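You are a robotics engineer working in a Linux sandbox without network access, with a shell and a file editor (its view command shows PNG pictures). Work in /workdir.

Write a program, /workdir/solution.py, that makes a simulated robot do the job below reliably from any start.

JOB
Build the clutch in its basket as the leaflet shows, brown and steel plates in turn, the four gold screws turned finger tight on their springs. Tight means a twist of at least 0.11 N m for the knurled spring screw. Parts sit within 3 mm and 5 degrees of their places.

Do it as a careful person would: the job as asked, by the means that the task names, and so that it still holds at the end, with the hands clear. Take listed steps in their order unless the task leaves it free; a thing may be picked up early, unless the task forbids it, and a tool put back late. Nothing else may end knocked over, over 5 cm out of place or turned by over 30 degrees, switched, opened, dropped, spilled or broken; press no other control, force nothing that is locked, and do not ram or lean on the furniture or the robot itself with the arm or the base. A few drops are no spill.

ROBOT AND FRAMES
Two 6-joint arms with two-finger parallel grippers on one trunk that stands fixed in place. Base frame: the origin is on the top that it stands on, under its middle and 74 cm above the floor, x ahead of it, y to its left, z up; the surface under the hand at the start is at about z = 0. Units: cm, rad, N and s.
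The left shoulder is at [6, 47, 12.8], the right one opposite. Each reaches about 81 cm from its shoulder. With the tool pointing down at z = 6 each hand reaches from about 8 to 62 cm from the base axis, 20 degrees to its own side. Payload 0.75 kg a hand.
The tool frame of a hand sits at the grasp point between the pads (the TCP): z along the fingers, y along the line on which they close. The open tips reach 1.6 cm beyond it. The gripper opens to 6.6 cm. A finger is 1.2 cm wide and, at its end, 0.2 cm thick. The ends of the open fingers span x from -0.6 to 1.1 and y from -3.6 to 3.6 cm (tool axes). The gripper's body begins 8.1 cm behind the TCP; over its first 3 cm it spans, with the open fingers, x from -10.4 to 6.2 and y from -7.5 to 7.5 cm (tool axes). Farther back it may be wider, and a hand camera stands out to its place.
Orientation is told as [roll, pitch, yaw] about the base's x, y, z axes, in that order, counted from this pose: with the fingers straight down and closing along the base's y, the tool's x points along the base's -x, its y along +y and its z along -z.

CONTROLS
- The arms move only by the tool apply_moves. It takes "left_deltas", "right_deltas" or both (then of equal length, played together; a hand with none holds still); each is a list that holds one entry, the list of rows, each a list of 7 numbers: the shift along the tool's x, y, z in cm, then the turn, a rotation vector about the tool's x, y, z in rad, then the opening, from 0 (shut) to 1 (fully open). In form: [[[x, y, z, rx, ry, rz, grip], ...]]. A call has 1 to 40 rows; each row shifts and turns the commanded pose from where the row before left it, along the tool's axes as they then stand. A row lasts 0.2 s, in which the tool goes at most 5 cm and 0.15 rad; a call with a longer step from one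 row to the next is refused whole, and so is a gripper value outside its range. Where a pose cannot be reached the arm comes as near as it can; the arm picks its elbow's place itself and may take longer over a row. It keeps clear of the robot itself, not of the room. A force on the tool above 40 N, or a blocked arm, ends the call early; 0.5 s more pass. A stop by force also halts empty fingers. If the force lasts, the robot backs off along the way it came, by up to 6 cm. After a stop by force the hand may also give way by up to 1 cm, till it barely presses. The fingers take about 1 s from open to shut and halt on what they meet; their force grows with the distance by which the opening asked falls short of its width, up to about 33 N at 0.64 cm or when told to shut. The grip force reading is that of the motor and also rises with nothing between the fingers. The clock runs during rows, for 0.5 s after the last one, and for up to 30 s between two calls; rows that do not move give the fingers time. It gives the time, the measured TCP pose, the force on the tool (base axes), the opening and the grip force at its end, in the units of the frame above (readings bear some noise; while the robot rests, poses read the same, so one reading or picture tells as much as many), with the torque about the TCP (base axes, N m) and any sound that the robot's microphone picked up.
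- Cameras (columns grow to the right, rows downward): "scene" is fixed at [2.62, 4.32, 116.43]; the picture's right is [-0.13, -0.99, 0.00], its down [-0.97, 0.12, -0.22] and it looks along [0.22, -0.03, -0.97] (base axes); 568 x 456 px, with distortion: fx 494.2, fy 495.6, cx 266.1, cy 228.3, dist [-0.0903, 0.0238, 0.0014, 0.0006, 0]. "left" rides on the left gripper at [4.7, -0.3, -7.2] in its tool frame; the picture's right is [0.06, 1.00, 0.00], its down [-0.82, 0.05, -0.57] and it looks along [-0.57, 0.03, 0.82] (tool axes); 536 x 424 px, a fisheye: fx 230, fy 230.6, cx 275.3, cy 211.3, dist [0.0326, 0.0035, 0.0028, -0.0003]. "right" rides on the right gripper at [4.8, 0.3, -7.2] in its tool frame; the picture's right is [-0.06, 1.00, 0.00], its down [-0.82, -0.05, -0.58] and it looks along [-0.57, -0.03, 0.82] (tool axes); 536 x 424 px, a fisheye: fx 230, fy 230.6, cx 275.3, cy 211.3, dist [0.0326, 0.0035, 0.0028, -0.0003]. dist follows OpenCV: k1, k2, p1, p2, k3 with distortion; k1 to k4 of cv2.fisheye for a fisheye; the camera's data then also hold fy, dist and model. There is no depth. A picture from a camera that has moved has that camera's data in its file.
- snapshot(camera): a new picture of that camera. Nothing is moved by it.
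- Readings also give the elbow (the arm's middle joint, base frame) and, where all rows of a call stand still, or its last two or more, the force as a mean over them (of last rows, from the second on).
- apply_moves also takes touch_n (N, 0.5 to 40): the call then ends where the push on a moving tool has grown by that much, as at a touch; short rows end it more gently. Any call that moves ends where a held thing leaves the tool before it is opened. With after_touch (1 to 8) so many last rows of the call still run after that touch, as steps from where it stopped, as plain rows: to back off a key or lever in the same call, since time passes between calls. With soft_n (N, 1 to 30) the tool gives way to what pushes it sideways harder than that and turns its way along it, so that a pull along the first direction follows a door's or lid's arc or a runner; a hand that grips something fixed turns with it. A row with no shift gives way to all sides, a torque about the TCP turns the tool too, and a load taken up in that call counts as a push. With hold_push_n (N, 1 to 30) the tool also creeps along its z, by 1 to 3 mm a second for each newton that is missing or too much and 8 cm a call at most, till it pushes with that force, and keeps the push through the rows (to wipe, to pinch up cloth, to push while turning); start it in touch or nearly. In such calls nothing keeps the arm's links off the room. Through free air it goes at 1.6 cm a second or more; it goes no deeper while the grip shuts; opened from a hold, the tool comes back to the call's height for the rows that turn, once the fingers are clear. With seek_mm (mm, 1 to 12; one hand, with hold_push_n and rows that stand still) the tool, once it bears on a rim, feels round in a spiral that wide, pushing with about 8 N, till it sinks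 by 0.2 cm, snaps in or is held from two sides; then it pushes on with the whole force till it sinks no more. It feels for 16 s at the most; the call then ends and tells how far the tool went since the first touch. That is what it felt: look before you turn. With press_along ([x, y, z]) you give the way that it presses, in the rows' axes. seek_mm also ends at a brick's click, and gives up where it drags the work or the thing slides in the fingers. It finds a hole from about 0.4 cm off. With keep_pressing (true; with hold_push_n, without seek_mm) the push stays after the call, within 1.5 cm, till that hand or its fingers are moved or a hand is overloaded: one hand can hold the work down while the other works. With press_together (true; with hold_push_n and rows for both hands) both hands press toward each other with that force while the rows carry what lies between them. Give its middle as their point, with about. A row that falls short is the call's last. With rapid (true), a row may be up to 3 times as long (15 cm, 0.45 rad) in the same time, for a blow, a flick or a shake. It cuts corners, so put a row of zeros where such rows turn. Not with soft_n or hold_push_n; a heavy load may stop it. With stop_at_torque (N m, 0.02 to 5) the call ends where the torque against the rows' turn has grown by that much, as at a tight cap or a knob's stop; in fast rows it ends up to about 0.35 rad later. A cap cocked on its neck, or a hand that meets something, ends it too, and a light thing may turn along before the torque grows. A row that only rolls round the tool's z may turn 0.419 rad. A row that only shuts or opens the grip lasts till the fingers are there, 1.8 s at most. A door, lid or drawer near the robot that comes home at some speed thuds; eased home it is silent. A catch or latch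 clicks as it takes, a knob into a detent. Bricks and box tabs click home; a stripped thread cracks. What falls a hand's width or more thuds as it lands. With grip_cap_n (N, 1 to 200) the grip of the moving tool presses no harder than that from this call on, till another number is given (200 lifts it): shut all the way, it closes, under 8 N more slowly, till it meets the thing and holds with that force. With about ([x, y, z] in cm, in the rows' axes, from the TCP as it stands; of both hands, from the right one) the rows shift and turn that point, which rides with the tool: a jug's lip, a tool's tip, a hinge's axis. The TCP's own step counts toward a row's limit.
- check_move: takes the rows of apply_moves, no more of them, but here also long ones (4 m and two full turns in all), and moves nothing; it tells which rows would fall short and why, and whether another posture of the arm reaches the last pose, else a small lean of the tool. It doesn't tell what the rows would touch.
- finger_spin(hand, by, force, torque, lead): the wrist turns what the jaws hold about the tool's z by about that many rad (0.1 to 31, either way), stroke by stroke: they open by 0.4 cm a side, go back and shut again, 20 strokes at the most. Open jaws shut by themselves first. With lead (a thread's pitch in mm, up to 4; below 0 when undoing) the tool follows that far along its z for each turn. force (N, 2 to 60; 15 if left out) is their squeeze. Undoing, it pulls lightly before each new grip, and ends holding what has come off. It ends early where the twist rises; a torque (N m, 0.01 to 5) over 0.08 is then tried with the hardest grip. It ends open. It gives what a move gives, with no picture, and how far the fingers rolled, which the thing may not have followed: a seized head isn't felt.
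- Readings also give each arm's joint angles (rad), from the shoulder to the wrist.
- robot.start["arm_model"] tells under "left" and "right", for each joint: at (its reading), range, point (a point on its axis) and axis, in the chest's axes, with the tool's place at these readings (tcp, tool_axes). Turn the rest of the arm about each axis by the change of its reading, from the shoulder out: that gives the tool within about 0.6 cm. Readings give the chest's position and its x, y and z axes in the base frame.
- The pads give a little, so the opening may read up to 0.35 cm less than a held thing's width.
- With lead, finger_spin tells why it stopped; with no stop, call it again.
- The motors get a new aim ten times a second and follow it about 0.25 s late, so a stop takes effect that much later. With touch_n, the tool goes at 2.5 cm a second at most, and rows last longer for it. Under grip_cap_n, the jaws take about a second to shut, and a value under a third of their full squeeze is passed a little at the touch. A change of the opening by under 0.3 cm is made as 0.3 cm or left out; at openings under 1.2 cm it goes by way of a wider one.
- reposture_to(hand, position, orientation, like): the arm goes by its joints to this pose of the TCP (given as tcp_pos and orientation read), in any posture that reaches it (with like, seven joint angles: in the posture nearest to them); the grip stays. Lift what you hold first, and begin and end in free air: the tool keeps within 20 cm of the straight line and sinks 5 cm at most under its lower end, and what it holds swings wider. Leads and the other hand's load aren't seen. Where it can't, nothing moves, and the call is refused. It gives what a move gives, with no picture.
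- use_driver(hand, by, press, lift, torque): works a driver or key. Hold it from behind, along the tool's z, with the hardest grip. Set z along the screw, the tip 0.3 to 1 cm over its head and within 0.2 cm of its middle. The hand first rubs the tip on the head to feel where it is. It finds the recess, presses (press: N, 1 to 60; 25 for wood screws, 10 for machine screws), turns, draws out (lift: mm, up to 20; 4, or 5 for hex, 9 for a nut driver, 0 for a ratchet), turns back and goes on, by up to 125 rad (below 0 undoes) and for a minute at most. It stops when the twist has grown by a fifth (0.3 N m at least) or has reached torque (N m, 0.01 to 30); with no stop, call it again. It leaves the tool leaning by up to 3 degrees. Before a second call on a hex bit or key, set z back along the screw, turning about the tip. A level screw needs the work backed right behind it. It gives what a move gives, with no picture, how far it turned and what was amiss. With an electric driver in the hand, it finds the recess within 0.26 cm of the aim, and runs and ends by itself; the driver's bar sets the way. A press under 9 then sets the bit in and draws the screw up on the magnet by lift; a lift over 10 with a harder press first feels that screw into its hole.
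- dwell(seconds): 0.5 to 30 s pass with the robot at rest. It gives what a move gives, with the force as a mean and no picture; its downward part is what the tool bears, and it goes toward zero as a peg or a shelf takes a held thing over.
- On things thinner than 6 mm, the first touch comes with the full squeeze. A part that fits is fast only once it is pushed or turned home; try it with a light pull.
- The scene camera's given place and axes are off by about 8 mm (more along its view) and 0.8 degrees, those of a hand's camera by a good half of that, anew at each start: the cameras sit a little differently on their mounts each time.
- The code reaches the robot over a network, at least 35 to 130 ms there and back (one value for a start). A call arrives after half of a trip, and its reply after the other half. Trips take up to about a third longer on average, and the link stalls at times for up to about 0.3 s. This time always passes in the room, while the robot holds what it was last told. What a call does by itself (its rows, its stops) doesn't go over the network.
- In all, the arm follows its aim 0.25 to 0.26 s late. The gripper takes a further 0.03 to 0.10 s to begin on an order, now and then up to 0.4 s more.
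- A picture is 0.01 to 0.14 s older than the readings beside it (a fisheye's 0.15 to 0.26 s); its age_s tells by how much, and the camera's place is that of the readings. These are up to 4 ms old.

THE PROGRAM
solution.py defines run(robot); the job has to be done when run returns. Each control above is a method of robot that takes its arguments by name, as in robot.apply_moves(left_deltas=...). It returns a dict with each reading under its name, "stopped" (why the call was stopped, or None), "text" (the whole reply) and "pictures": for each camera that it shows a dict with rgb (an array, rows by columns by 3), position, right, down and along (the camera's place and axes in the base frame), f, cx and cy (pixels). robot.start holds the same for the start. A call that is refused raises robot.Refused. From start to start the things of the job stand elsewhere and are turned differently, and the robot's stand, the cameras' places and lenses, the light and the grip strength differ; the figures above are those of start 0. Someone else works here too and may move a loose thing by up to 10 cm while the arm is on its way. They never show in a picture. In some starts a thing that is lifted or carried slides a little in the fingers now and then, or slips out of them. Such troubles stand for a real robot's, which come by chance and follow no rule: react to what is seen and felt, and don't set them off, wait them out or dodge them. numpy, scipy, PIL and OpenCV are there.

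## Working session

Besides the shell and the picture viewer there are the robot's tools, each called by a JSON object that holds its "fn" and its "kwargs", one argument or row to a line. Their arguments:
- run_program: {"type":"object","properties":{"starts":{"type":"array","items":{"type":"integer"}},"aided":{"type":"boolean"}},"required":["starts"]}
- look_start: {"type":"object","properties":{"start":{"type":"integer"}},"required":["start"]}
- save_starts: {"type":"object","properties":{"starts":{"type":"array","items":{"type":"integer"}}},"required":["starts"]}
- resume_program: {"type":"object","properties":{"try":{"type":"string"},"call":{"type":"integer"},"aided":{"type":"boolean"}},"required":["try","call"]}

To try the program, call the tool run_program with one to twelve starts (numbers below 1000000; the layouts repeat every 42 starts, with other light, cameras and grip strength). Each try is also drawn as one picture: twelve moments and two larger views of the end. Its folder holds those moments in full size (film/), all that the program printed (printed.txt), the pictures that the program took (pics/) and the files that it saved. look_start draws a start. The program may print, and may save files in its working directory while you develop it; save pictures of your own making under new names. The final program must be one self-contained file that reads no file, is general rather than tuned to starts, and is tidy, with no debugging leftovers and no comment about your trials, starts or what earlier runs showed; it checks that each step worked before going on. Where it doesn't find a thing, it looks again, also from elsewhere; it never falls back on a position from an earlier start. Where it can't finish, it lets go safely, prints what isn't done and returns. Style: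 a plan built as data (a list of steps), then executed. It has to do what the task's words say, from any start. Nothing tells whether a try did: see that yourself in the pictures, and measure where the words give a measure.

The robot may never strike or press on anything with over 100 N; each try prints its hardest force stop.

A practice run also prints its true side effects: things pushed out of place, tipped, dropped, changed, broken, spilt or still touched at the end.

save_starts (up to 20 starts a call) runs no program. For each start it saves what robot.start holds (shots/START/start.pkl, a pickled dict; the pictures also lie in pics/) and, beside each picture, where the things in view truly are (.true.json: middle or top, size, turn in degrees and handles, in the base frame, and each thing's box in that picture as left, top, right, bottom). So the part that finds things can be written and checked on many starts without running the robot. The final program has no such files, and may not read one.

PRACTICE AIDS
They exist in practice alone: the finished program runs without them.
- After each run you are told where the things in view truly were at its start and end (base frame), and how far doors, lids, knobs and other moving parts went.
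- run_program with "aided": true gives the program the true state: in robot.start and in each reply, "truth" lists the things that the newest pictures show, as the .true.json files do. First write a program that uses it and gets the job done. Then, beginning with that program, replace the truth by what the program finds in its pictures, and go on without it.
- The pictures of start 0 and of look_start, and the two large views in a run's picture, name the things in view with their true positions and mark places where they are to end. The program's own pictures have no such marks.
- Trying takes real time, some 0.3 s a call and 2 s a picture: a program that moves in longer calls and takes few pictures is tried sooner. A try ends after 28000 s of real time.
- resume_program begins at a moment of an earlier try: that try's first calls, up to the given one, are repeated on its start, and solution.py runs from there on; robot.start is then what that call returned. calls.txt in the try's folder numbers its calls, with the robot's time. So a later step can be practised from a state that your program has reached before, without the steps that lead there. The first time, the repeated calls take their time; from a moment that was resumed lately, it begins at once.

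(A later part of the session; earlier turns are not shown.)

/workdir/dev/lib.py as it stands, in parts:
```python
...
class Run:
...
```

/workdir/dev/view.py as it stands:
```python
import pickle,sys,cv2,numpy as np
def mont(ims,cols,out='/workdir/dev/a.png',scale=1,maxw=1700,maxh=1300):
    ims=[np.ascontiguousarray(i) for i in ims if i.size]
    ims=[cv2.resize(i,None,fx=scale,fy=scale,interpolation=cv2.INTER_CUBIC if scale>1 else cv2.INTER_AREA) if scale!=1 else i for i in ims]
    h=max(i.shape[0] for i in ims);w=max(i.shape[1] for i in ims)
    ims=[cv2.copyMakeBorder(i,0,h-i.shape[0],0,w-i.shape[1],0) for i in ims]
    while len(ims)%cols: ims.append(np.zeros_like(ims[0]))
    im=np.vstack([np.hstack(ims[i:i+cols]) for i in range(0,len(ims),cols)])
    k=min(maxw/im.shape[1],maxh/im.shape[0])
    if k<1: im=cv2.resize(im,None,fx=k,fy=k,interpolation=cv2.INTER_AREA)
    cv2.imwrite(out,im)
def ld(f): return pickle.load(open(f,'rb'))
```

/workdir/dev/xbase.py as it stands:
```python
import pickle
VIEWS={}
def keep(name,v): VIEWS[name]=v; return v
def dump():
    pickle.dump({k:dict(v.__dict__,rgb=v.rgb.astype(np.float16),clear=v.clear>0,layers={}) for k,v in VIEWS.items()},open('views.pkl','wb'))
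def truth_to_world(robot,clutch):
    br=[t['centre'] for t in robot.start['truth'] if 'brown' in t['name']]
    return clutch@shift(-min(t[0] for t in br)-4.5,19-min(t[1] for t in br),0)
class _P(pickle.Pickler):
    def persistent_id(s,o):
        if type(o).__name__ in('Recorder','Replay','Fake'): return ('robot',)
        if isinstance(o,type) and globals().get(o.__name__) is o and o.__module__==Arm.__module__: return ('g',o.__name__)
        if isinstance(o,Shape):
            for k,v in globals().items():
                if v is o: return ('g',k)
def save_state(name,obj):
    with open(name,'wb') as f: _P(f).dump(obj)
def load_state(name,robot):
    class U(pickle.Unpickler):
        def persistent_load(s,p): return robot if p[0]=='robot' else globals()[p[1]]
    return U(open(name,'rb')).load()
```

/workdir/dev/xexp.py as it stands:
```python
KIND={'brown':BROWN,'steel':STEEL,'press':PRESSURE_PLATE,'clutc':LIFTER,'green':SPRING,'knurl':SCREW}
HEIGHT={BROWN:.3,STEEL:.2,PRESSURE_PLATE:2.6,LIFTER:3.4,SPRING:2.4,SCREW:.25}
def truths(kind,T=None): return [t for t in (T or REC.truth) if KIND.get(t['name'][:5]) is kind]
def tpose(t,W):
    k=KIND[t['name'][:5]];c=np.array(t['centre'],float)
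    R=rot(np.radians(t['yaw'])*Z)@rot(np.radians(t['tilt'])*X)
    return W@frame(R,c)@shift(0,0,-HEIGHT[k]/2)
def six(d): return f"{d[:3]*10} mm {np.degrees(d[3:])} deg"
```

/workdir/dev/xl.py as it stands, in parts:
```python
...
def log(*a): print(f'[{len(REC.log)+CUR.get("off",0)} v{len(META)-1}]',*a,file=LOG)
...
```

```bash
cd /workdir/runs; for s in 24 26 27; do echo == $s; grep -n -B3 -A9 "TROUBLE the .* was stopped" 034_start$s/log.txt | cut -c1-200; done; grep -h "locate screw" 034_*/log.txt | cut -c1-150
```

```text
== 24
72-[280 v79] PICK steel plate right [ 22.7 -23.5   1.3] slope 0.00 upper True table False open 2.2
73-[284 v80] spot (0.6 -0.3 0.2 mm|-0.2 -0.1 -0.1) 0.91 0.90 n103 truth err [-0.2  0.8 -0.7] tilt 0/0 yaw -90
74-[290 v80] grasp right w 1.07 of 1.17 miss (-0.1 -0.6 0.0 mm|-0.4 0.9 0.4)
75:[291 v80] TROUBLE the right arm was stopped: stopped in row 9 (right hand): the held thing left the tool; the commanded pose is now the measured one in ['rise', 'g', 'move', 'follow', 'play'] 0.91 
76-[297 v80] anchor left True moved [-1.7  0.4 -0.8]
77-[316 v86] fallen steel plate 6 views score 0.90 [ -4.8 -18.9   1.5] truth err [-0.6 -0.1  0.6] tilt 0/0 yaw -93
78-[322 v88] locate steel plate [ 22.5 -23.4   1.3] score 0.90 truth err [-0.8 -0.2 -1. ] tilt 0/0 yaw -93
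79-[322 v88] route 3.0 direct
80-[322 v88] PICK steel plate right [ 22.5 -23.4   1.3] slope 0.01 upper True table False open 2.8
81-[326 v89] spot (1.0 -0.1 0.2 mm|-0.1 -0.3 0.0) 0.93 0.93 n110 truth err [-0.2  0.6 -0.8] tilt 0/0 yaw -93
82-[334 v89] grasp right w 1.07 of 1.17 miss (0.8 -0.0 -0.3 mm|-0.4 1.2 -0.2)
83-[336 v90] hold (-0.6 0.0 0.7 mm|-0.1 0.8 -0.4) w 1.07 [9] max 0.82 n73 truth err [-0.6  0.8  0.3] tilt 1/0 yaw -93
84-[336 v90] INSERT right slope 0.04
--
294-[824 v188] stroke made 297 res 0 tw 0.09 turned 299 gf 33.2 off [-0.2  1.3  1.3] 
295-[830 v188] stroke made 297 res 0 tw 0.07 turned 299 gf 32.9 off [ 0.3  0.4 -0.8] 
296-[834 v188] stroke made 297 res 0 tw 0.08 turned 300 gf 33.5 off [ 0.8  0.  -0.1] 
297:[836 v188] TROUBLE the right arm was stopped: stopped in row 13 (right hand): the torque grew by the amount asked; the commanded pose is now the measured one in ['tighten', 'g', 'stroke', 'wind', 
298-[839 v188] stroke made 297 res 1 tw -0.24 turned 300 gf 33.0 off [0.2 0.3 1.9] 
299-[845 v188] stroke made 91 res 0 tw 0.19 turned 25 gf 33.0 off [-0.6 -0.8  1.2] 
300-[849 v188] stroke made 91 res 0 tw 0.16 turned 1 gf 33.1 off [ 0.7 -0.5  3.8] 
301-[854 v188] stroke made 90 res 0 tw 0.20 turned 1 gf 33.4 off [-1.  -0.1  0.5] 
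302-[858 v188] stroke made 90 res 0 tw 0.18 turned 0 gf 33.3 off [-0.1 -0.7  2.2] 
303-[864 v188] stroke made 90 res 0 tw 0.23 turned 1 gf 33.3 off [0.3 0.4 2.1] 
304-[865 v188] ===== screw 2 t 1471.5 cpu 107
305-[871 v190] locate screw [8.7 0.3 1. ] score 0.90 truth err [-0.5  0.6  0.7] tilt 97/96 yaw 22
306-[871 v190] route 12.8 hand_to_hand
--
336-[957 v201] stroke made 297 res 0 tw 0.10 turned 299 gf 32.9 off [-0.   0.6  0.4] 
337-[961 v201] stroke made 297 res 0 tw 0.06 turned 297 gf 33.1 off [0.2 1.9 2.1] 
338-[967 v201] stroke made 297 res 0 tw 0.04 turned 297 gf 32.6 off [0.3 0.6 1. ] 
339:[971 v201] TROUBLE the right arm was stopped: stopped in row 3 (right hand): the torque grew by the amount asked; the commanded pose is now the measured one in ['tighten', 'g', 'stroke', 'wind', '
340-[974 v201] stroke made 36 res 1 tw -0.47 turned 28 gf 32.6 off [-0.1  0.1  0.1] 
341-[978 v201] stroke made 90 res 0 tw 0.10 turned 3 gf 32.8 off [ 0.1 -0.1  1.1] 
342-[982 v201] stroke made 90 res 0 tw 0.17 turned 1 gf 33.6 off [0.4 0.4 1.3] 
343-[986 v201] stroke made 90 res 0 tw 0.09 turned 1 gf 33.2 off [0.2 0.8 5.3] 
344-[992 v201] stroke made 90 res 0 tw 0.12 turned 0 gf 33.1 off [-0.5  1.1  1. ] 
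345-[998 v201] stroke made 90 res 0 tw 0.16 turned 0 gf 33.5 off [-0.5  0.5  2.7] 
346-[999 v201] ===== screw 3 t 1729.8 cpu 116
347-[1005 v203] locate screw [ 44.7 -40.3   0.8] score 0.88 truth err [0.  0.5 0.3] tilt 180/180 yaw 85
348-[1005 v203] route 8.8 hand_to_hand
--
383-[1105 v217] stroke made 297 res 0 tw 0.06 turned 300 gf 33.1 off [0.6 0.2 0.2] 
384-[1109 v217] stroke made 297 res 0 tw 0.07 turned 300 gf 33.3 off [0.2 0.6 0.8] 
385-[1117 v217] stroke made 297 res 0 tw 0.04 turned 300 gf 33.0 off [-0.1 -0.7  0.1] 
386:[1119 v217] TROUBLE the right arm was stopped: stopped in row 3 (right hand): the torque grew by the amount asked; the commanded pose is now the measured one in ['tighten', 'g', 'stroke', 'wind', 
387-[1122 v217] stroke made 30 res 1 tw -0.30 turned 32 gf 33.0 off [0.1 0.9 1.3] 
388-[1127 v217] stroke made 90 res 0 tw 0.17 turned 2 gf 32.9 off [ 0.2  1.2 -1. ] 
389-[1132 v217] stroke made 90 res 0 tw 0.21 turned 1 gf 33.6 off [-0.4  0.5  0.1] 
390-[1136 v217] stroke made 90 res 0 tw 0.14 turned 0 gf 32.8 off [-0.   0.5  0.8] 
391-[1142 v217] stroke made 90 res 0 tw 0.16 turned 1 gf 33.2 off [-0.5  0.9 -1. ] 
392-[1146 v217] stroke made 90 res 0 tw 0.16 turned 0 gf 33.3 off [-0.6  0.6  0.6] 
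393-[1147 v217] ===== screw 4 t 2005.4 cpu 124
394-[1153 v219] locate screw [ 33.2 -46.5   0.8] score 0.97 truth err [-0.1 -0.1  0.6] tilt 180/179 yaw 41
395-[1153 v219] route 8.8 hand_to_hand
--
423-[1233 v230] stroke made 297 res 0 tw 0.07 turned 299 gf 33.1 off [0.8 0.7 0.8] 
424-[1238 v230] stroke made 297 res 0 tw 0.03 turned 299 gf 32.9 off [ 0.6 -0.1  1.2] 
425-[1245 v230] stroke made 297 res 0 tw 0.06 turned 299 gf 33.2 off [ 0.2  0.6 -1.4] 
426:[1247 v230] TROUBLE the right arm was stopped: stopped in row 3 (right hand): the torque grew by the amount asked; the commanded pose is now the measured one in ['tighten', 'g', 'stroke', 'wind', 
427-[1250 v230] stroke made 39 res 1 tw -0.27 turned 39 gf 32.9 off [ 0.4  1.3 -0.4] 
428-[1255 v230] stroke made 90 res 0 tw 0.14 turned 3 gf 33.2 off [-0.2  0.7  1.2] 
429-[1259 v230] stroke made 90 res 0 tw 0.04 turned 1 gf 33.4 off [-0.   1.2  1.7] 
430-[1265 v230] stroke made 90 res 0 tw 0.07 turned 0 gf 32.8 off [1.  1.3 1.2] 
431-[1271 v230] stroke made 91 res 0 tw 0.16 turned 1 gf 33.7 off [0.3 1.2 1.2] 
432-[1277 v230] stroke made 90 res 0 tw 0.09 turned 0 gf 33.2 off [-0.2  0.3  1.7] 
433-[1283 v230] stroke made 90 res 0 tw 0.07 turned 0 gf 33.0 off [-0.4 -0.1 -0.8] 
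434-[1287 v230] stroke made 91 res 0 tw 0.03 turned 0 gf 33.3 off [-0.2 -0.2  0.3] 
435-[1291 v230] stroke made 90 res 0 tw 0.10 turned 1 gf 33.3 off [-0.3  0.7  0.9] 
== 26
96-[339 v91] PICK brown plate left [23.8 40.3  1.5] slope 0.01 upper True table False open 3.6
97-[343 v92] spot (1.2 0.2 0.1 mm|0.0 -0.3 0.0) 0.79 0.77 n127 truth err [ 0.6 -0.3 -0.1] tilt 0/0 yaw -90
98-[349 v92] grasp left w 1.87 of 1.97 miss (0.4 0.6 0.6 mm|-1.0 1.2 -0.4)
99:[350 v92] TROUBLE the left arm was stopped: stopped in row 9 (left hand): the held thing left the tool; the commanded pose is now the measured one in ['rise', 'g', 'move', 'follow', 'play'] 0.79 0.
100-[351 v92] anchor right True moved [-1.8 -0.6 -1.4]
101-[375 v98] fallen brown plate 6 views score 0.84 [-4.8 34.7  1.6] truth err [ 0.3 -0.2  0.6] tilt 0/0 yaw -90
102-[381 v100] locate brown plate [23.6 40.1  1.5] score 0.85 truth err [ 0.5 -0.2  0.3] tilt 0/1 yaw -90
103-[381 v100] route 1.3 direct
104-[381 v100] PICK brown plate left [23.6 40.1  1.5] slope 0.01 upper True table False open 3.6
105-[385 v101] spot (0.6 -0.0 -0.6 mm|-0.3 0.1 -0.1) 0.85 0.87 n129 truth err [ 1.1 -0.2 -0.3] tilt 0/1 yaw -90
106-[390 v101] grasp left w 1.87 of 1.97 miss (0.1 -0.5 0.2 mm|-0.2 0.9 0.3)
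107-[392 v102] hold (0.5 -0.1 0.3 mm|-0.2 -0.1 0.2) w 1.87 [9] max 0.76 n96 truth err [1.  0.  0.5] tilt 0/1 yaw -90
108-[392 v102] INSERT left slope 0.02
109:[393 v102] TROUBLE the left arm was stopped: stopped in row 12 (left hand): the held thing left the tool; the commanded pose is now the measured one in ['g', 'insert', 'travel', 'follow', 'play'] 
110-[411 v105] anchor left True moved [-1.6  0.4 -0.3]
111-[420 v108] fallen brown plate 6 views score 0.85 [ 4.2 13.8  1.5] truth err [ 0.2 -0.7 -0.2] tilt 0/0 yaw -93
112-[426 v110] locate brown plate [32.8 19.3  1.4] score 0.85 truth err [ 0.4 -1.2 -0.6] tilt 0/0 yaw -93
113-[426 v110] route 1.6 direct
114-[426 v110] PICK brown plate left [32.8 19.3  1.4] slope 0.01 upper True table False open 3.6
115-[430 v111] spot (0.2 0.0 -0.3 mm|-0.1 -0.7 0.0) 0.86 0.87 n128 truth err [ 0.5 -1.  -0.8] tilt 0/0 yaw -93
116-[437 v111] grasp left w 1.87 of 1.97 miss (0.3 -2.1 0.9 mm|1.3 1.1 0.3)
117-[439 v112] hold (-0.0 0.4 0.3 mm|0.1 0.2 -0.0) w 1.87 [9] max 0.77 n93 truth err [-0.1 -1.3 -0.2] tilt 0/0 yaw -93
118-[439 v112] INSERT left slope 0.03
--
352-[1011 v223] stroke made 297 res 0 tw -0.01 turned 299 gf 32.3 off [-0.2  0.1 -2.7] 
353-[1016 v223] stroke made 297 res 0 tw -0.02 turned 300 gf 32.1 off [-0.3  0.5 -0.4] 
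354-[1020 v223] stroke made 297 res 0 tw 0.09 turned 301 gf 32.0 off [-1.1 -0.9 -1.6] 
355:[1024 v223] TROUBLE the left arm was stopped: stopped in row 3 (left hand): the torque grew by the amount asked; the commanded pose is now the measured one in ['tighten', 'g', 'stroke', 'wind', 'p
356-[1027 v223] stroke made 32 res 1 tw -0.30 turned 33 gf 31.7 off [0.  0.1 0.4] 
357-[1031 v223] stroke made 90 res 0 tw 0.17 turned 5 gf 32.8 off [ 0.9 -0.1  1.8] 
358-[1036 v223] stroke made 90 res 0 tw 0.11 turned 1 gf 32.0 off [ 0.8 -0.5 -1.7] 
359-[1041 v223] stroke made 90 res 0 tw 0.08 turned 0 gf 32.5 off [ 1.4 -0.2  0.8] 
360-[1047 v223] stroke made 90 res 0 tw 0.09 turned 0 gf 32.3 off [ 0.5 -0.2  3.1] 
361-[1052 v223] stroke made 90 res 0 tw 0.08 turned 1 gf 32.0 off [ 0.9 -0.3  3.8] 
362-[1057 v223] stroke made 90 res 0 tw 0.11 turned 0 gf 32.2 off [ 1.3 -1.6  2.7] 
363-[1063 v223] stroke made 90 res 0 tw 0.13 turned 0 gf 32.5 off [ 0.2 -1.3 -0.2] 
364-[1068 v223] stroke made 90 res 0 tw 0.10 turned 1 gf 32.1 off [ 0.9 -0.7  2.5] 
--
400-[1170 v236] stroke made 297 res 0 tw 0.09 turned 298 gf 31.9 off [-1.1 -1.  -0.6] 
401-[1175 v236] stroke made 297 res 0 tw 0.01 turned 297 gf 32.1 off [-1.  -0.4  0.1] 
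402-[1181 v236] stroke made 296 res 0 tw 0.02 turned 297 gf 32.0 off [-0.1 -0.4 -1.1] 
403:[1183 v236] TROUBLE the left arm was stopped: stopped in row 3 (left hand): the torque grew by the amount asked; the commanded pose is now the measured one in ['tighten', 'g', 'stroke', 'wind', 'p
404-[1186 v236] stroke made 40 res 1 tw -0.47 turned 32 gf 31.3 off [-0.  -0.1 -0.1] 
405-[1190 v236] stroke made 90 res 0 tw 0.11 turned 2 gf 31.6 off [ 0.4 -0.5  0.5] 
406-[1194 v236] stroke made 90 res 0 tw 0.18 turned 0 gf 32.1 off [ 0.3 -0.6  1.4] 
407-[1200 v236] stroke made 90 res 0 tw 0.15 turned 1 gf 31.7 off [ 0.5 -0.6  2.3] 
408-[1206 v236] stroke made 90 res 0 tw 0.15 turned 0 gf 32.3 off [ 0.7 -1.   1.9] 
409-[1211 v236] stroke made 90 res 0 tw 0.14 turned 0 gf 31.9 off [ 1.4 -0.8  1.9] 
410-[1212 v236] ===== screw 3 t 1977.9 cpu 129
411-[1220 v238] locate screw [ 26.6 -21.1   0.7] score 0.97 truth err [ 0.5  0.7 -0.2] tilt 180/179 yaw 100
412-[1220 v238] route 8.2 hand_to_hand
--
440-[1300 v249] stroke made 297 res 0 tw 0.11 turned 297 gf 32.3 off [-0.5  0.5 -1. ] 
441-[1304 v249] stroke made 297 res 0 tw -0.04 turned 298 gf 32.2 off [-0.2 -0.1 -1.1] 
442-[1308 v249] stroke made 297 res 0 tw 0.00 turned 297 gf 32.3 off [-0.8  1.2 -1.1] 
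443:[1311 v249] TROUBLE the left arm was stopped: stopped in row 3 (left hand): the torque grew by the amount asked; the commanded pose is now the measured one in ['tighten', 'g', 'stroke', 'wind', 'p
444-[1314 v249] stroke made 40 res 1 tw -0.38 turned 29 gf 32.1 off [-0.1  0.6  0. ] 
445-[1318 v249] stroke made 90 res 0 tw 0.18 turned 1 gf 31.9 off [0.4 0.4 0.9] 
446-[1322 v249] stroke made 91 res 0 tw 0.12 turned 1 gf 32.2 off [ 0.3 -0.   1.1] 
447-[1326 v249] stroke made 91 res 0 tw 0.12 turned 0 gf 32.0 off [ 0.4 -1.   3.1] 
448-[1332 v249] stroke made 90 res 0 tw 0.18 turned 1 gf 32.1 off [ 0.3 -1.6  3.2] 
449-[1338 v249] stroke made 90 res 0 tw 0.15 turned 0 gf 32.1 off [ 1.4 -0.5  0.6] 
450-[1339 v249] ===== screw 4 t 2220.7 cpu 136
451-[1341 v249] anchor right True moved [-1.7 -1.1 -0.9]
452-[1347 v251] locate screw [12.5 -0.5  1. ] score 0.87 truth err [0.4 0.2 0.5] tilt 97/96 yaw -18
--
490-[1469 v266] stroke made 297 res 0 tw 0.04 turned 299 gf 32.4 off [-0.3 -1.   0.2] 
491-[1473 v266] stroke made 297 res 0 tw -0.00 turned 300 gf 32.3 off [ 0.1 -0.5  1.2] 
492-[1478 v266] stroke made 297 res 0 tw 0.03 turned 300 gf 32.5 off [ 0.5 -1.3 -1.2] 
493:[1481 v266] TROUBLE the left arm was stopped: stopped in row 3 (left hand): the torque grew by the amount asked; the commanded pose is now the measured one in ['tighten', 'g', 'stroke', 'wind', 'p
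494-[1484 v266] stroke made 36 res 1 tw -0.28 turned 35 gf 31.2 off [ 0.3 -1.   1.5] 
495-[1489 v266] stroke made 90 res 0 tw 0.17 turned 0 gf 31.9 off [ 0.2 -0.2  1.1] 
496-[1493 v266] stroke made 90 res 0 tw 0.14 turned 1 gf 31.9 off [-0.1  0.1  3.4] 
497-[1498 v266] stroke made 90 res 0 tw 0.13 turned 0 gf 32.5 off [-0.  -0.7  0.4] 
498-[1502 v266] stroke made 90 res 0 tw 0.14 turned 0 gf 32.4 off [ 0.9 -0.7  3.1] 
499-[1510 v266] stroke made 90 res 0 tw 0.13 turned 1 gf 32.6 off [ 0.9 -1.8  1.9] 
500-[1512 v266] END t 2539.8 moves 189 calls/move 2.40 missed 33
== 27
52-[254 v71] grasp left w 1.87 of 1.97 miss (0.2 -0.1 0.3 mm|-0.8 0.7 0.1)
53-[256 v72] hold (0.1 0.1 0.1 mm|-0.2 0.3 -0.0) w 1.87 [9] max 0.82 n93 truth err [ 0.3 -0.1  0.2] tilt 1/0 yaw -90
54-[256 v72] INSERT left slope 0.02
55:[257 v72] TROUBLE the left arm was stopped: stopped in row 6 (left hand): the held thing left the tool; the commanded pose is now the measured one in ['g', 'insert', 'travel', 'follow', 'play'] [9]
56-[285 v78] fallen brown plate 6 views score 0.86 [13.6 17.7  1.5] truth err [-0.3  0.   0.1] tilt 0/0 yaw -94
57-[291 v80] locate brown plate [37.5 16.8  1.5] score 0.90 truth err [ 0.3  0.  -0.3] tilt 0/0 yaw -94
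58-[291 v80] route 1.4 direct
59-[291 v80] PICK brown plate left [37.5 16.8  1.5] slope 0.01 upper True table False open 3.6
60-[295 v81] spot (-0.6 -0.3 -0.2 mm|-0.0 -0.6 0.0) 0.87 0.86 n127 truth err [ 0.  -0.6 -0.5] tilt 0/0 yaw -94
61-[302 v81] grasp left w 1.87 of 1.97 miss (-0.3 0.4 -0.4 mm|0.3 0.6 0.5)
62-[304 v82] hold (0.1 -0.2 0.9 mm|-0.5 0.1 -0.6) w 1.87 [9] max 0.83 n95 truth err [ 0.5 -0.3  0.5] tilt 0/1 yaw -94
63-[304 v82] INSERT left slope 0.01
64-[306 v83] hold (-0.6 0.7 -0.9 mm|0.8 -0.1 -0.4) w 1.87 [9] max 0.80 n95 truth err [-0.8 -0.3 -0.6] tilt 0/1 yaw -90
--
280-[808 v188] stroke made 297 res 0 tw 0.01 turned 296 gf 33.3 off [ 0.4 -0.6  0.1] 
281-[812 v188] stroke made 297 res 0 tw -0.00 turned 294 gf 33.3 off [-0.1 -0.   0.1] 
282-[816 v188] stroke made 297 res 0 tw 0.12 turned 297 gf 33.4 off [-0.  -0.1  0.1] 
283:[821 v188] TROUBLE the left arm was stopped: stopped in row 4 (left hand): the torque grew by the amount asked; the commanded pose is now the measured one in ['tighten', 'g', 'stroke', 'wind', 'pl
284-[824 v188] stroke made 68 res 1 tw -0.32 turned 33 gf 33.2 off [ 0.3 -0.2 -1.4] 
285-[828 v188] stroke made 90 res 0 tw 0.11 turned 1 gf 32.8 off [ 0.   0.4 -1. ] 
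286-[832 v188] stroke made 90 res 0 tw 0.15 turned 1 gf 33.3 off [ 0.3  0.6 -0.2] 
287-[836 v188] stroke made 90 res 0 tw 0.10 turned 0 gf 32.7 off [0.4 0.  0.2] 
288-[840 v188] stroke made 90 res 0 tw 0.09 turned 1 gf 32.9 off [0.1 0.1 0.6] 
289-[845 v188] stroke made 90 res 0 tw 0.08 turned 0 gf 33.0 off [-0.3 -0.   1.5] 
290-[849 v188] stroke made 90 res 0 tw 0.10 turned 0 gf 33.5 off [-0.8  0.7  2.4] 
291-[855 v188] stroke made 90 res 0 tw 0.06 turned 0 gf 33.7 off [ 0.1 -0.5  0.6] 
292-[859 v188] stroke made 90 res 0 tw 0.05 turned 1 gf 33.3 off [ 0.3 -1.7  2.6] 
--
334-[980 v205] stroke made 296 res 0 tw 0.01 turned 298 gf 33.4 off [-0.3  0.9 -0.5] 
335-[986 v205] stroke made 297 res 0 tw 0.05 turned 299 gf 33.7 off [0.5 0.1 0.5] 
336-[990 v205] stroke made 296 res 0 tw 0.01 turned 298 gf 33.3 off [0.3 0.2 0.8] 
337:[992 v205] TROUBLE the left arm was stopped: stopped in row 3 (left hand): the torque grew by the amount asked; the commanded pose is now the measured one in ['tighten', 'g', 'stroke', 'wind', 'pl
338-[995 v205] stroke made 54 res 1 tw -0.38 turned 38 gf 32.9 off [-0.1  0.6  1.4] 
339-[999 v205] stroke made 90 res 0 tw 0.09 turned 10 gf 33.5 off [-0.1 -0.7  2. ] 
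340-[1005 v205] stroke made 90 res 0 tw 0.07 turned 1 gf 33.0 off [0.6 0.4 1.3] 
341-[1009 v205] stroke made 91 res 0 tw 0.09 turned 0 gf 33.1 off [0.9 0.4 1.9] 
342-[1014 v205] stroke made 90 res 0 tw 0.09 turned 0 gf 33.5 off [-0.1  0.5 -0.5] 
343-[1018 v205] stroke made 90 res 0 tw 0.10 turned 1 gf 32.8 off [0.4 0.4 1.1] 
344-[1022 v205] stroke made 90 res 0 tw 0.06 turned 0 gf 33.3 off [ 0.3 -0.5  1.4] 
345-[1027 v205] stroke made 90 res 0 tw 0.02 turned 0 gf 33.3 off [ 0.3 -0.9  0.4] 
346-[1031 v205] stroke made 90 res 0 tw 0.08 turned 0 gf 33.3 off [-0.7 -0.9  1.1] 
--
383-[1143 v219] stroke made 297 res 0 tw 0.03 turned 298 gf 33.3 off [-0.2  1.  -2.2] 
384-[1148 v219] stroke made 297 res 0 tw -0.02 turned 300 gf 32.9 off [-0.7  1.9 -2.1] 
385-[1155 v219] stroke made 297 res 0 tw 0.04 turned 299 gf 33.5 off [-0.3  1.1 -4.9] 
386:[1158 v219] TROUBLE the left arm was stopped: stopped in row 3 (left hand): the torque grew by the amount asked; the commanded pose is now the measured one in ['tighten', 'g', 'stroke', 'wind', 'p
387-[1161 v219] stroke made 39 res 1 tw -0.35 turned 39 gf 33.5 off [0.2 0.4 1.1] 
388-[1165 v219] stroke made 90 res 0 tw 0.12 turned 2 gf 33.0 off [-0.4  0.9  2.6] 
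389-[1172 v219] stroke made 90 res 0 tw 0.12 turned 0 gf 32.7 off [ 0.8  0.9 -0.8] 
390-[1177 v219] stroke made 90 res 0 tw 0.13 turned 0 gf 33.0 off [0.2 1.3 2. ] 
391-[1186 v219] stroke made 90 res 0 tw 0.10 turned 1 gf 33.3 off [ 0.4 -0.1  1. ] 
392-[1190 v219] stroke made 90 res 0 tw 0.09 turned 0 gf 32.6 off [ 0.4 -0.3  2.9] 
393-[1197 v219] stroke made 90 res 0 tw 0.12 turned 0 gf 32.8 off [0.  0.7 1.7] 
394-[1202 v219] stroke made 90 res 0 tw 0.13 turned 0 gf 33.4 off [ 0.3  0.1 -0.8] 
395-[1206 v219] stroke made 90 res 0 tw 0.20 turned 1 gf 33.0 off [ 0.9 -0.3  1.3] 
--
429-[1310 v233] stroke made 297 res 0 tw 0.02 turned 300 gf 33.0 off [-0.3  2.3 -0.2] 
430-[1316 v233] stroke made 297 res 0 tw 0.05 turned 299 gf 33.0 off [ 0.4  1.6 -0.6] 
431-[1321 v233] stroke made 297 res 0 tw 0.05 turned 299 gf 32.8 off [-0.4  1.  -0.8] 
432:[1323 v233] TROUBLE the left arm was stopped: stopped in row 3 (left hand): the torque grew by the amount asked; the commanded pose is now the measured one in ['tighten', 'g', 'stroke', 'wind', 'p
433-[1326 v233] stroke made 36 res 1 tw -0.33 turned 34 gf 33.3 off [0.2 0.7 0.8] 
434-[1330 v233] stroke made 90 res 0 tw 0.10 turned 3 gf 33.0 off [ 0.4 -0.3  2.1] 
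435-[1337 v233] stroke made 90 res 0 tw 0.08 turned 0 gf 33.9 off [-0.4  0.6 -1.2] 
436-[1341 v233] stroke made 90 res 0 tw 0.31 turned 1 gf 33.3 off [-0.2 -0.5 -0.3] 
437-[1345 v233] stroke made 90 res 0 tw 0.15 turned 0 gf 33.1 off [ 0.4  0.8 -0.2] 
438-[1351 v233] stroke made 90 res 0 tw 0.12 turned 0 gf 33.2 off [-0.4  0.5  1. ] 
439-[1353 v233] END t 2296.2 moves 177 calls/move 2.15 missed 22
[236 v70] locate screw [ 19.1 -24.2   2.3] score 0.79 truth err [-0.5 -0.5  2.4] tilt 69/65 yaw 45
[248 v74] locate screw [ 19.1 -24.2   2.2] score 0.77 truth err [-0.5 -0.2  1.6] tilt 69/69 yaw 45
[692 v168] locate screw [16.3 -4.   0.9] score 0.81 truth err [-0.2  0.6  0. ] tilt 97/97 yaw 89
[708 v172] locate screw [16.3 -4.   1. ] score 0.82 truth err [0.1 0.4 0.6] tilt 97/98 yaw 89
[871 v190] locate screw [8.7 0.3 1. ] score 0.90 truth err [-0.5  0.6  0.7] tilt 97/96 yaw 22
[1005 v203] locate screw [ 44.7 -40.3   0.8] score 0.88 truth err [0.  0.5 0.3] tilt 180/180 yaw 85
[1153 v219] locate screw [ 33.2 -46.5   0.8] score 0.97 truth err [-0.1 -0.1  0.6] tilt 180/179 yaw 41
[574 v143] locate screw [31.9 -5.   1. ] score 0.89 truth err [0.7 0.1 1.3] tilt 96/96 yaw -3
[741 v161] locate screw [ 19.3 -20.1   0.8] score 0.81 truth err [ 0.1  1.  -0.2] tilt 97/97 yaw 101
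[758 v165] locate screw [ 19.4 -20.3   0.9] score 0.81 truth err [ 0.2 -0.5  0.2] tilt 97/96 yaw 101
[920 v183] locate screw [ 17.2 -21.4   0.8] score 0.98 truth err [ 0.2 -0.1  0.3] tilt 180/179 yaw 18
[1076 v200] locate screw [ 50.9 -19.8   0.8] score 0.97 truth err [0.5 0.8 1.1] tilt 180/180 yaw -140
[236 v69] locate screw [ 21.6 -28.6   2. ] score 0.87 truth err [ 1.5  0.4 -0. ] tilt 83/86 yaw -64
[264 v74] locate screw [ 21.1 -28.3   2.5] score 0.78 truth err [-0.5  0.3  4.5] tilt 80/72 yaw -138
[276 v78] locate screw [ 21.3 -28.2   2. ] score 0.92 truth err [1.  0.6 0.6] tilt 80/80 yaw -138
[914 v210] locate screw [24.8 -6.   0.7] score 1.00 truth err [-0.4  1.1 -0.4] tilt 180/180 yaw -147
[1088 v225] locate screw [35.4 -8.5  0.8] score 0.98 truth err [-0.1  0.1  0.9] tilt 180/180 yaw 32
[1220 v238] locate screw [ 26.6 -21.1   0.7] score 0.97 truth err [ 0.5  0.7 -0.2] tilt 180/179 yaw 100
[1347 v251] locate screw [12.5 -0.5  1. ] score 0.87 truth err [0.4 0.2 0.5] tilt 97/96 yaw -18
[337 v91] locate screw [ 22.3 -39.5   1.8] score 0.84 truth err [1.4 0.8 1.1] tilt 22/21 yaw -56
[349 v95] locate screw [ 22.3 -39.5   1.8] score 0.82 truth err [1.6 0.7 1.2] tilt 22/22 yaw -56
[716 v176] locate screw [43.   2.5  0.7] score 0.97 truth err [ 0.9 -0.7 -0.2] tilt 180/180 yaw -100
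[879 v190] locate screw [  9.2 -25.    0.7] score 0.96 truth err [ 0.2  0.4 -0. ] tilt 180/179 yaw 110
[1048 v207] locate screw [ 8.9 -0.1  1.8] score 0.87 truth err [-0.2 -0.4  1.2] tilt 0/1 yaw -74
[1215 v221] locate screw [ 43.8 -32.    0.9] score 0.96 truth err [0.7 1.4 1.8] tilt 180/180 yaw -80
[597 v142] locate screw [48.2  4.3  0.8] score 0.98 truth err [ 0.6 -0.4  0.5] tilt 180/180 yaw 140
[744 v156] locate screw [ 35.4 -18.7   0.8] score 0.95 truth err [0.5 0.6 0.7] tilt 180/180 yaw 74
[882 v170] locate screw [ 19.7 -33.7   1. ] score 0.88 truth err [0.2 0.3 0.6] tilt 97/96 yaw -7
[1020 v183] locate screw [ 47.3 -40.5   0.7] score 0.99 truth err [0.7 0.8 0.2] tilt 180/180 yaw -75
[621 v154] locate screw [ 46.  -12.8   0.7] score 0.95 truth err [-0.   0.3 -0.1] tilt 180/180 yaw -71
[781 v167] locate screw [49.8 -2.3  0.7] score 0.97 truth err [0.2 0.8 0.1] tilt 180/180 yaw -143
[795 v170] locate screw [51.9 -2.5  3.1] score 0.00 truth err [ -0.3 -58.6  24. ] tilt 180/180 yaw -140
[827 v178] locate screw [52.   3.3  0.8] score 0.97 truth err [ 1.  -0.2  0.6] tilt 180/180 yaw -140
[850 v181] locate screw [52.   3.3  0.8] score 0.97 truth err [ 0.6 -0.2  0.7] tilt 180/180 yaw -146
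[994 v194] locate screw [ 29.8 -47.3   0.7] score 0.84 truth err [ 0.   0.7 -2.8] tilt 97/96 yaw 116
[1124 v207] locate screw [ 23.7 -51.3   0.8] score 0.98 truth err [-1.1  0.9  0.4] tilt 180/179 yaw -70
```

```bash
cd /workdir/dev; cat lib.py | head -60; python - <<'EOF'
from lib import *
r=Run('034_start31')
for i in range(830,842):
    n,a,rep=r.log[i][:3]
    print(i,n,{k:v for k,v in a.items() if 'deltas' not in k},rep.get('left_grip_width'),rep.get('left_gripper_force'),rep.get('left_tcp_pos'),rep.get('stopped'))
EOF
cd ../runs; grep -h "^\[.*grasp" 03[0-4]_*/log.txt | awk '{print $6,$8}' | sort -k2,2 -k1,1n | uniq -c | awk '{printf "%s:%s/%s  ",$1,$2,$3}'
```

```text
import glob,pickle,sys,json,time
sys.path.insert(0,'/workdir/dev')
from view import mont,ld
for _f in sorted(glob.glob('/workdir/src/*.py')): exec(compile(open(_f).read(),_f,'exec'),globals())
np.set_printoptions(precision=3,suppress=True,linewidth=160)
def read_tool(r,h): return frame(Rotation.from_euler('xyz',r[h+'_orientation']).as_matrix()@np.diag([-1.,1,-1]),r[h+'_tcp_pos'])
def read_cam(p): return frame(squared_up(np.array([p['right'],p['down'],p['along']]).T),p['position'])
def overlay(v,pts,sc=3,pad=12,gam=.8,cols=((0,255,0),(255,0,255),(0,255,255),(255,255,0))):
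    im=cv2.resize((255*np.clip(v.rgb[:,:,::-1]/255.,0,1)**gam).astype(np.uint8),None,fx=sc,fy=sc,interpolation=cv2.INTER_CUBIC)
    if not isinstance(pts,list): pts=[pts]
    al=[]
    for k,P in enumerate(pts):
        if not len(P): continue
        uv=v.project(P);al.append(uv)
        for p in (uv+.5)*sc-.5: cv2.circle(im,tuple(np.round(p).astype(int)),1,cols[k%len(cols)],-1)
    if pad is None or not al: return im[::-1,::-1]
    uv=np.vstack(al);a=np.maximum((uv.min(0)-pad)*sc,0).astype(int);b=((uv.max(0)+pad)*sc).astype(int)
    return im[a[1]:b[1],a[0]:b[0]][::-1,::-1]
def unpack(r):
    if isinstance(r,str): return r
    r=dict(r)
    if r.get('pictures'): r['pictures']={k:{**p,'rgb':cv2.imdecode(p['rgb'],-1)} for k,p in r['pictures'].items()}
    return r
class EndOfReplay(BaseException): pass
class Replay:
    class Refused(Exception): pass
    def __init__(s,d,stop=None):
        d=sorted(glob.glob(f'/workdir/runs/{d}*'))[0] if '/' not in d else d
        st,s.log=ld(d+'/rec.pkl'); s.start=unpack(st); s.i=0; s.stop=stop; s.truth=s.start.get('truth'); s.t=0; s.dir=d
    def __getattr__(s,name):
        def call(**kw):
            if s.i>=len(s.log) or s.i==s.stop: raise EndOfReplay()
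            n,k,r=s.log[s.i]
            if n!=name or (k.keys()!=kw.keys()) or k.get('camera')!=kw.get('camera'): raise EndOfReplay(f'diverged at {s.i}: {n} vs {name}')
            s.i+=1
            if isinstance(r,str): raise s.Refused(r)
            s.t=r.get('t',s.t)
            if r.get('truth'): s.truth=r['truth']
            return unpack(r)
        return call
def bgr(v,gam=.8): return (255*np.clip(v.rgb[::-1,::-1,::-1]/255.,0,1)**gam).astype(np.uint8)
def load_views(d):
    out={}
    for k,x in ld(sorted(glob.glob(f'/workdir/runs/{d}*'))[0]+'/views.pkl').items():
        v=View.__new__(View);v.__dict__.update(x);v.layers={};v.rgb=v.rgb.astype(np.float32);v.clear=v.field=v.clear.astype(np.float32);v.opening=0;out[k]=v
    return out
def ortho(v,x0,x1,y0,y1,z,res=.05,gam=.8):
    g=np.stack(np.meshgrid(np.arange(x1,x0,-res),np.arange(y1,y0,-res),[z],indexing='ij'),-1)[:,:,0]
    im=v.sample(v.rgb,v.project(g),cv2.INTER_CUBIC);return (255*np.clip(im[:,:,::-1]/255.,0,1)**gam).astype(np.uint8)
exec(open('/workdir/dev/xbase.py').read());exec(open('/workdir/dev/xexp.py').read())
NAMED={p.name:p for p in PARTS};NAMED.update(Clutch=CLUTCH,Rest=REST,Rack=RACK,Leaflet=LEAFLET)
class Run:
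    def __init__(s,d):
        s.dir=sorted(glob.glob(f'/workdir/runs/{d}*'))[0];s.meta=ld(s.dir+'/meta.pkl');s.start,s.log=ld(s.dir+'/rec.pkl')
        from truth import things
        s.s=int(s.dir.split('start')[1].split('_')[0])%42;br=[t['centre'] for t in things(s.s) if 'brown' in t['name']]
        c=[p for n,p,_ in s.meta[-1]['things'] if n=='Clutch'][0];s.clutch=c;c=c@yawed(wrapped(heading(c),np.pi/2)-heading(c));s.W=c@shift(-min(t[0] for t in br)-4.5,19-min(t[1] for t in br),0)
    def view(s,i):
        m=s.meta[i];r=s.log[m['call']][2] if m['call']>=0 and s.log[m['call']][0]=='snapshot' else s.start
        v=View(unpack(r)['pictures'][m['side']],m['pose'],m['white']);v.tool,v.angles=m['tool'],m['angles'];mask_hand(v,v.tool,m['opening']);v.m=m;v.index=i;return v
830 snapshot {'camera': 'left'} None None None None
831 reposture_to {'hand': 'left', 'position': [51.79556234178834, 4.3616841450131485, 8.777868547655409], 'orientation': [-0.06298934343876528, -0.3161074058981239, -0.742946650838602], 'like': [0.7282548293168838, 0.8452717500077209, 0.0, 0.7438111166602032, 0.071586298571657, 1.2390688737967894, -0.038572516879969765]} 2.21 0.2 [51.53, 4.6, 6.87] None
832 apply_moves {} 2.21 0.2 [51.99, 3.97, 4.25] None
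833 apply_moves {} 2.21 0.1 [52.19, 3.74, 3.7] None
834 apply_moves {} 2.21 0.1 [51.98, 3.92, 3.35] None
835 apply_moves {} 2.21 0.0 [52.1, 3.94, 3.54] None
836 apply_moves {} 2.21 0.1 [52.08, 3.78, 3.19] None
837 apply_moves {'grip_cap_n': 200} 1.73 33.0 [52.2, 3.72, 3.25] None
838 apply_moves {} 1.73 32.8 [52.2, 3.72, 3.24] None
839 apply_moves {} 2.12 0.0 [52.19, 3.69, 3.23] None
840 reposture_to {'hand': 'right', 'position': [26.033950739701634, -49.07644011688048, 24.630321101320703], 'orientation': [-0.006305009396495406, -0.022845320749090403, -0.13801480730665366], 'like': [-0.09614200976546305, -0.5351180528485139, 0.0, 2.0078955070988327, -0.007297586438986015, 1.6469217977095363, 0.04090635867505865]} 2.12 0.0 [52.19, 3.69, 3.23] None
841 apply_moves {} 2.12 0.1 [52.19, 3.68, 3.23] None
10:0.36/0.58  10:0.37/0.58  17:0.38/0.58  4:0.39/0.58  10:0.4/0.58  1:1.01/1.16  3:1.04/1.16  2:1.05/1.16  3:1.06/1.16  2:1.07/1.16  1:0.94/1.17  5:1.04/1.17  6:1.05/1.17  6:1.06/1.17  10:1.07/1.17  1:1.08/1.17  3:1.09/1.17  1:1.1/1.17  1:1.14/1.17  3:1.43/1.55  4:1.44/1.55  3:1.45/1.55  4:1.42/1.62  11:1.43/1.62  15:1.44/1.62  10:1.45/1.62  7:1.46/1.62  9:1.47/1.62  1:1.62/1.7  1:1.63/1.7  2:1.64/1.7  3:1.65/1.7  14:1.66/1.7  12:1.67/1.7  10:1.68/1.7  1:1.69/1.7  5:1.85/1.97  7:1.86/1.97  28:1.87/1.97  3:1.88/1.97  9:1.89/1.97  5:1.9/1.97  1:2.53/2.58  4:2.54/2.58  10:2.55/2.58  3:2.56/2.58  8:missed/pressure  6:missed/screw  1:missed/steel  
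```

```bash
cd /workdir/runs; grep -c "missed the pressure" 03[0-4]_*/log.txt | grep -v ":0"; ls; for f in 0[23]*/printed.txt; do grep -H "pressure plate" $f | cut -c1-170; done | tail -50
```

```text
031_start12/log.txt:8
002_start1
005_start0
006_start0
007_start0
007_start15
007_start21
008_start0
009_start0
010_start0
011_start0
012_start0
013_start0
014_start0
015_start0
016_start0
017_start0
018_start37
019_start19
019_start30
019_start7
020_start0
021_start0
022_start0
023_start0
024_start0
024_start1
024_start7
025_start0
025_start33
025_start7
026_start7
027_start10
027_start19
027_start29
027_start30
027_start35
027_start6
028_start35
029_start35
030_start11
030_start13
030_start16
030_start18
030_start3
030_start8
031_start12
031_start2
031_start20
031_start5
032_start14
032_start17
032_start22
032_start23
032_start4
032_start9
033_start13
033_start18
033_start3
034_start24
034_start25
034_start26
034_start27
034_start28
034_start31
021_start0/printed.txt:pressure plate: the pressure plate is not where it was
027_start19/printed.txt:pressure plate: the pressure plate is not where it was
030_start11/printed.txt:Stopped: gave up on second brown plate. Not done: second brown plate, second steel plate, third brown plate, lifter, pressure plate, spring 1, spr
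030_start8/printed.txt:pressure plate: the left arm was stopped: stopped in row 9 (left hand): the held thing left the tool; the commanded pose is now the measured one
031_start12/printed.txt:pressure plate: forced drop
031_start12/printed.txt:pressure plate: the fingers missed the pressure plate
031_start12/printed.txt:pressure plate: the fingers missed the pressure plate
031_start12/printed.txt:pressure plate: the fingers missed the pressure plate
031_start12/printed.txt:pressure plate: the fingers missed the pressure plate
031_start12/printed.txt:pressure plate: the fingers missed the pressure plate
031_start12/printed.txt:pressure plate: the fingers missed the pressure plate
031_start12/printed.txt:pressure plate: the fingers missed the pressure plate
031_start12/printed.txt:pressure plate: the fingers missed the pressure plate
031_start12/printed.txt:STOP gave up on pressure plate
031_start2/printed.txt:pressure plate: forced drop
031_start2/printed.txt:pressure plate: forced drop
031_start2/printed.txt:pressure plate: the pressure plate is not in its place
031_start2/printed.txt:pressure plate: forced drop
031_start2/printed.txt:pressure plate: the pressure plate is not in its place
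031_start2/printed.txt:pressure plate: the pressure plate cannot be gripped where it lies
031_start2/printed.txt:pressure plate: the pressure plate cannot be gripped where it lies
031_start2/printed.txt:pressure plate: the pressure plate cannot be gripped where it lies
031_start2/printed.txt:pressure plate: the pressure plate cannot be gripped where it lies
031_start2/printed.txt:pressure plate: the pressure plate cannot be gripped where it lies
031_start2/printed.txt:pressure plate: the pressure plate cannot be gripped where it lies
031_start2/printed.txt:pressure plate: the pressure plate cannot be gripped where it lies
031_start2/printed.txt:STOP gave up on pressure plate
031_start5/printed.txt:pressure plate: forced drop
031_start5/printed.txt:pressure plate: forced drop
```

View /workdir/runs/034_start26/film.png

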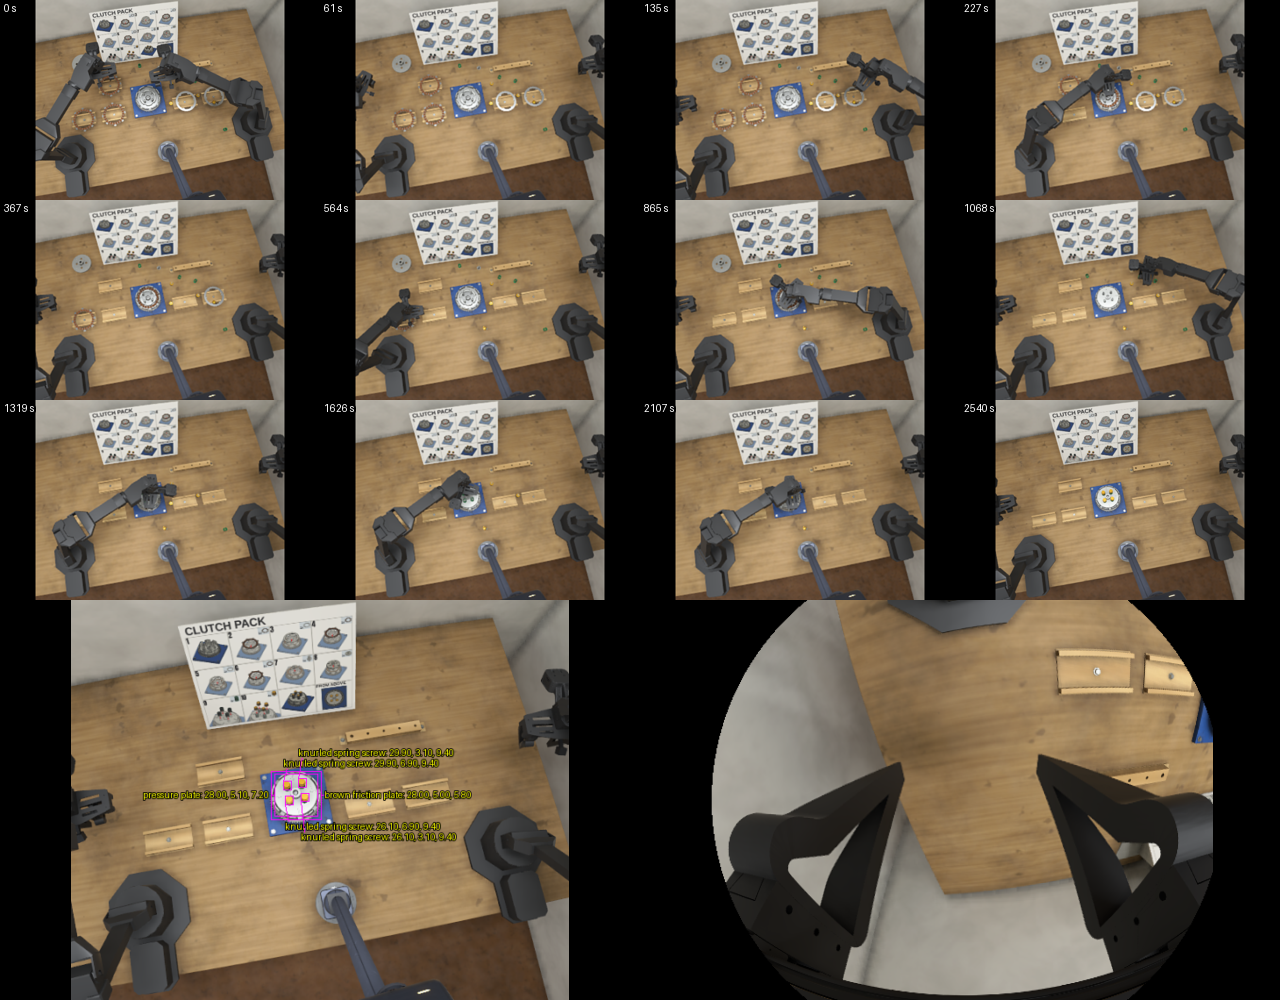

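```bash
cd /workdir; ls pics start0/pics
```

```text
pics:

start0/pics:
000_left.json
000_left.png
000_right.json
000_right.png
000_scene.json
000_scene.png
```

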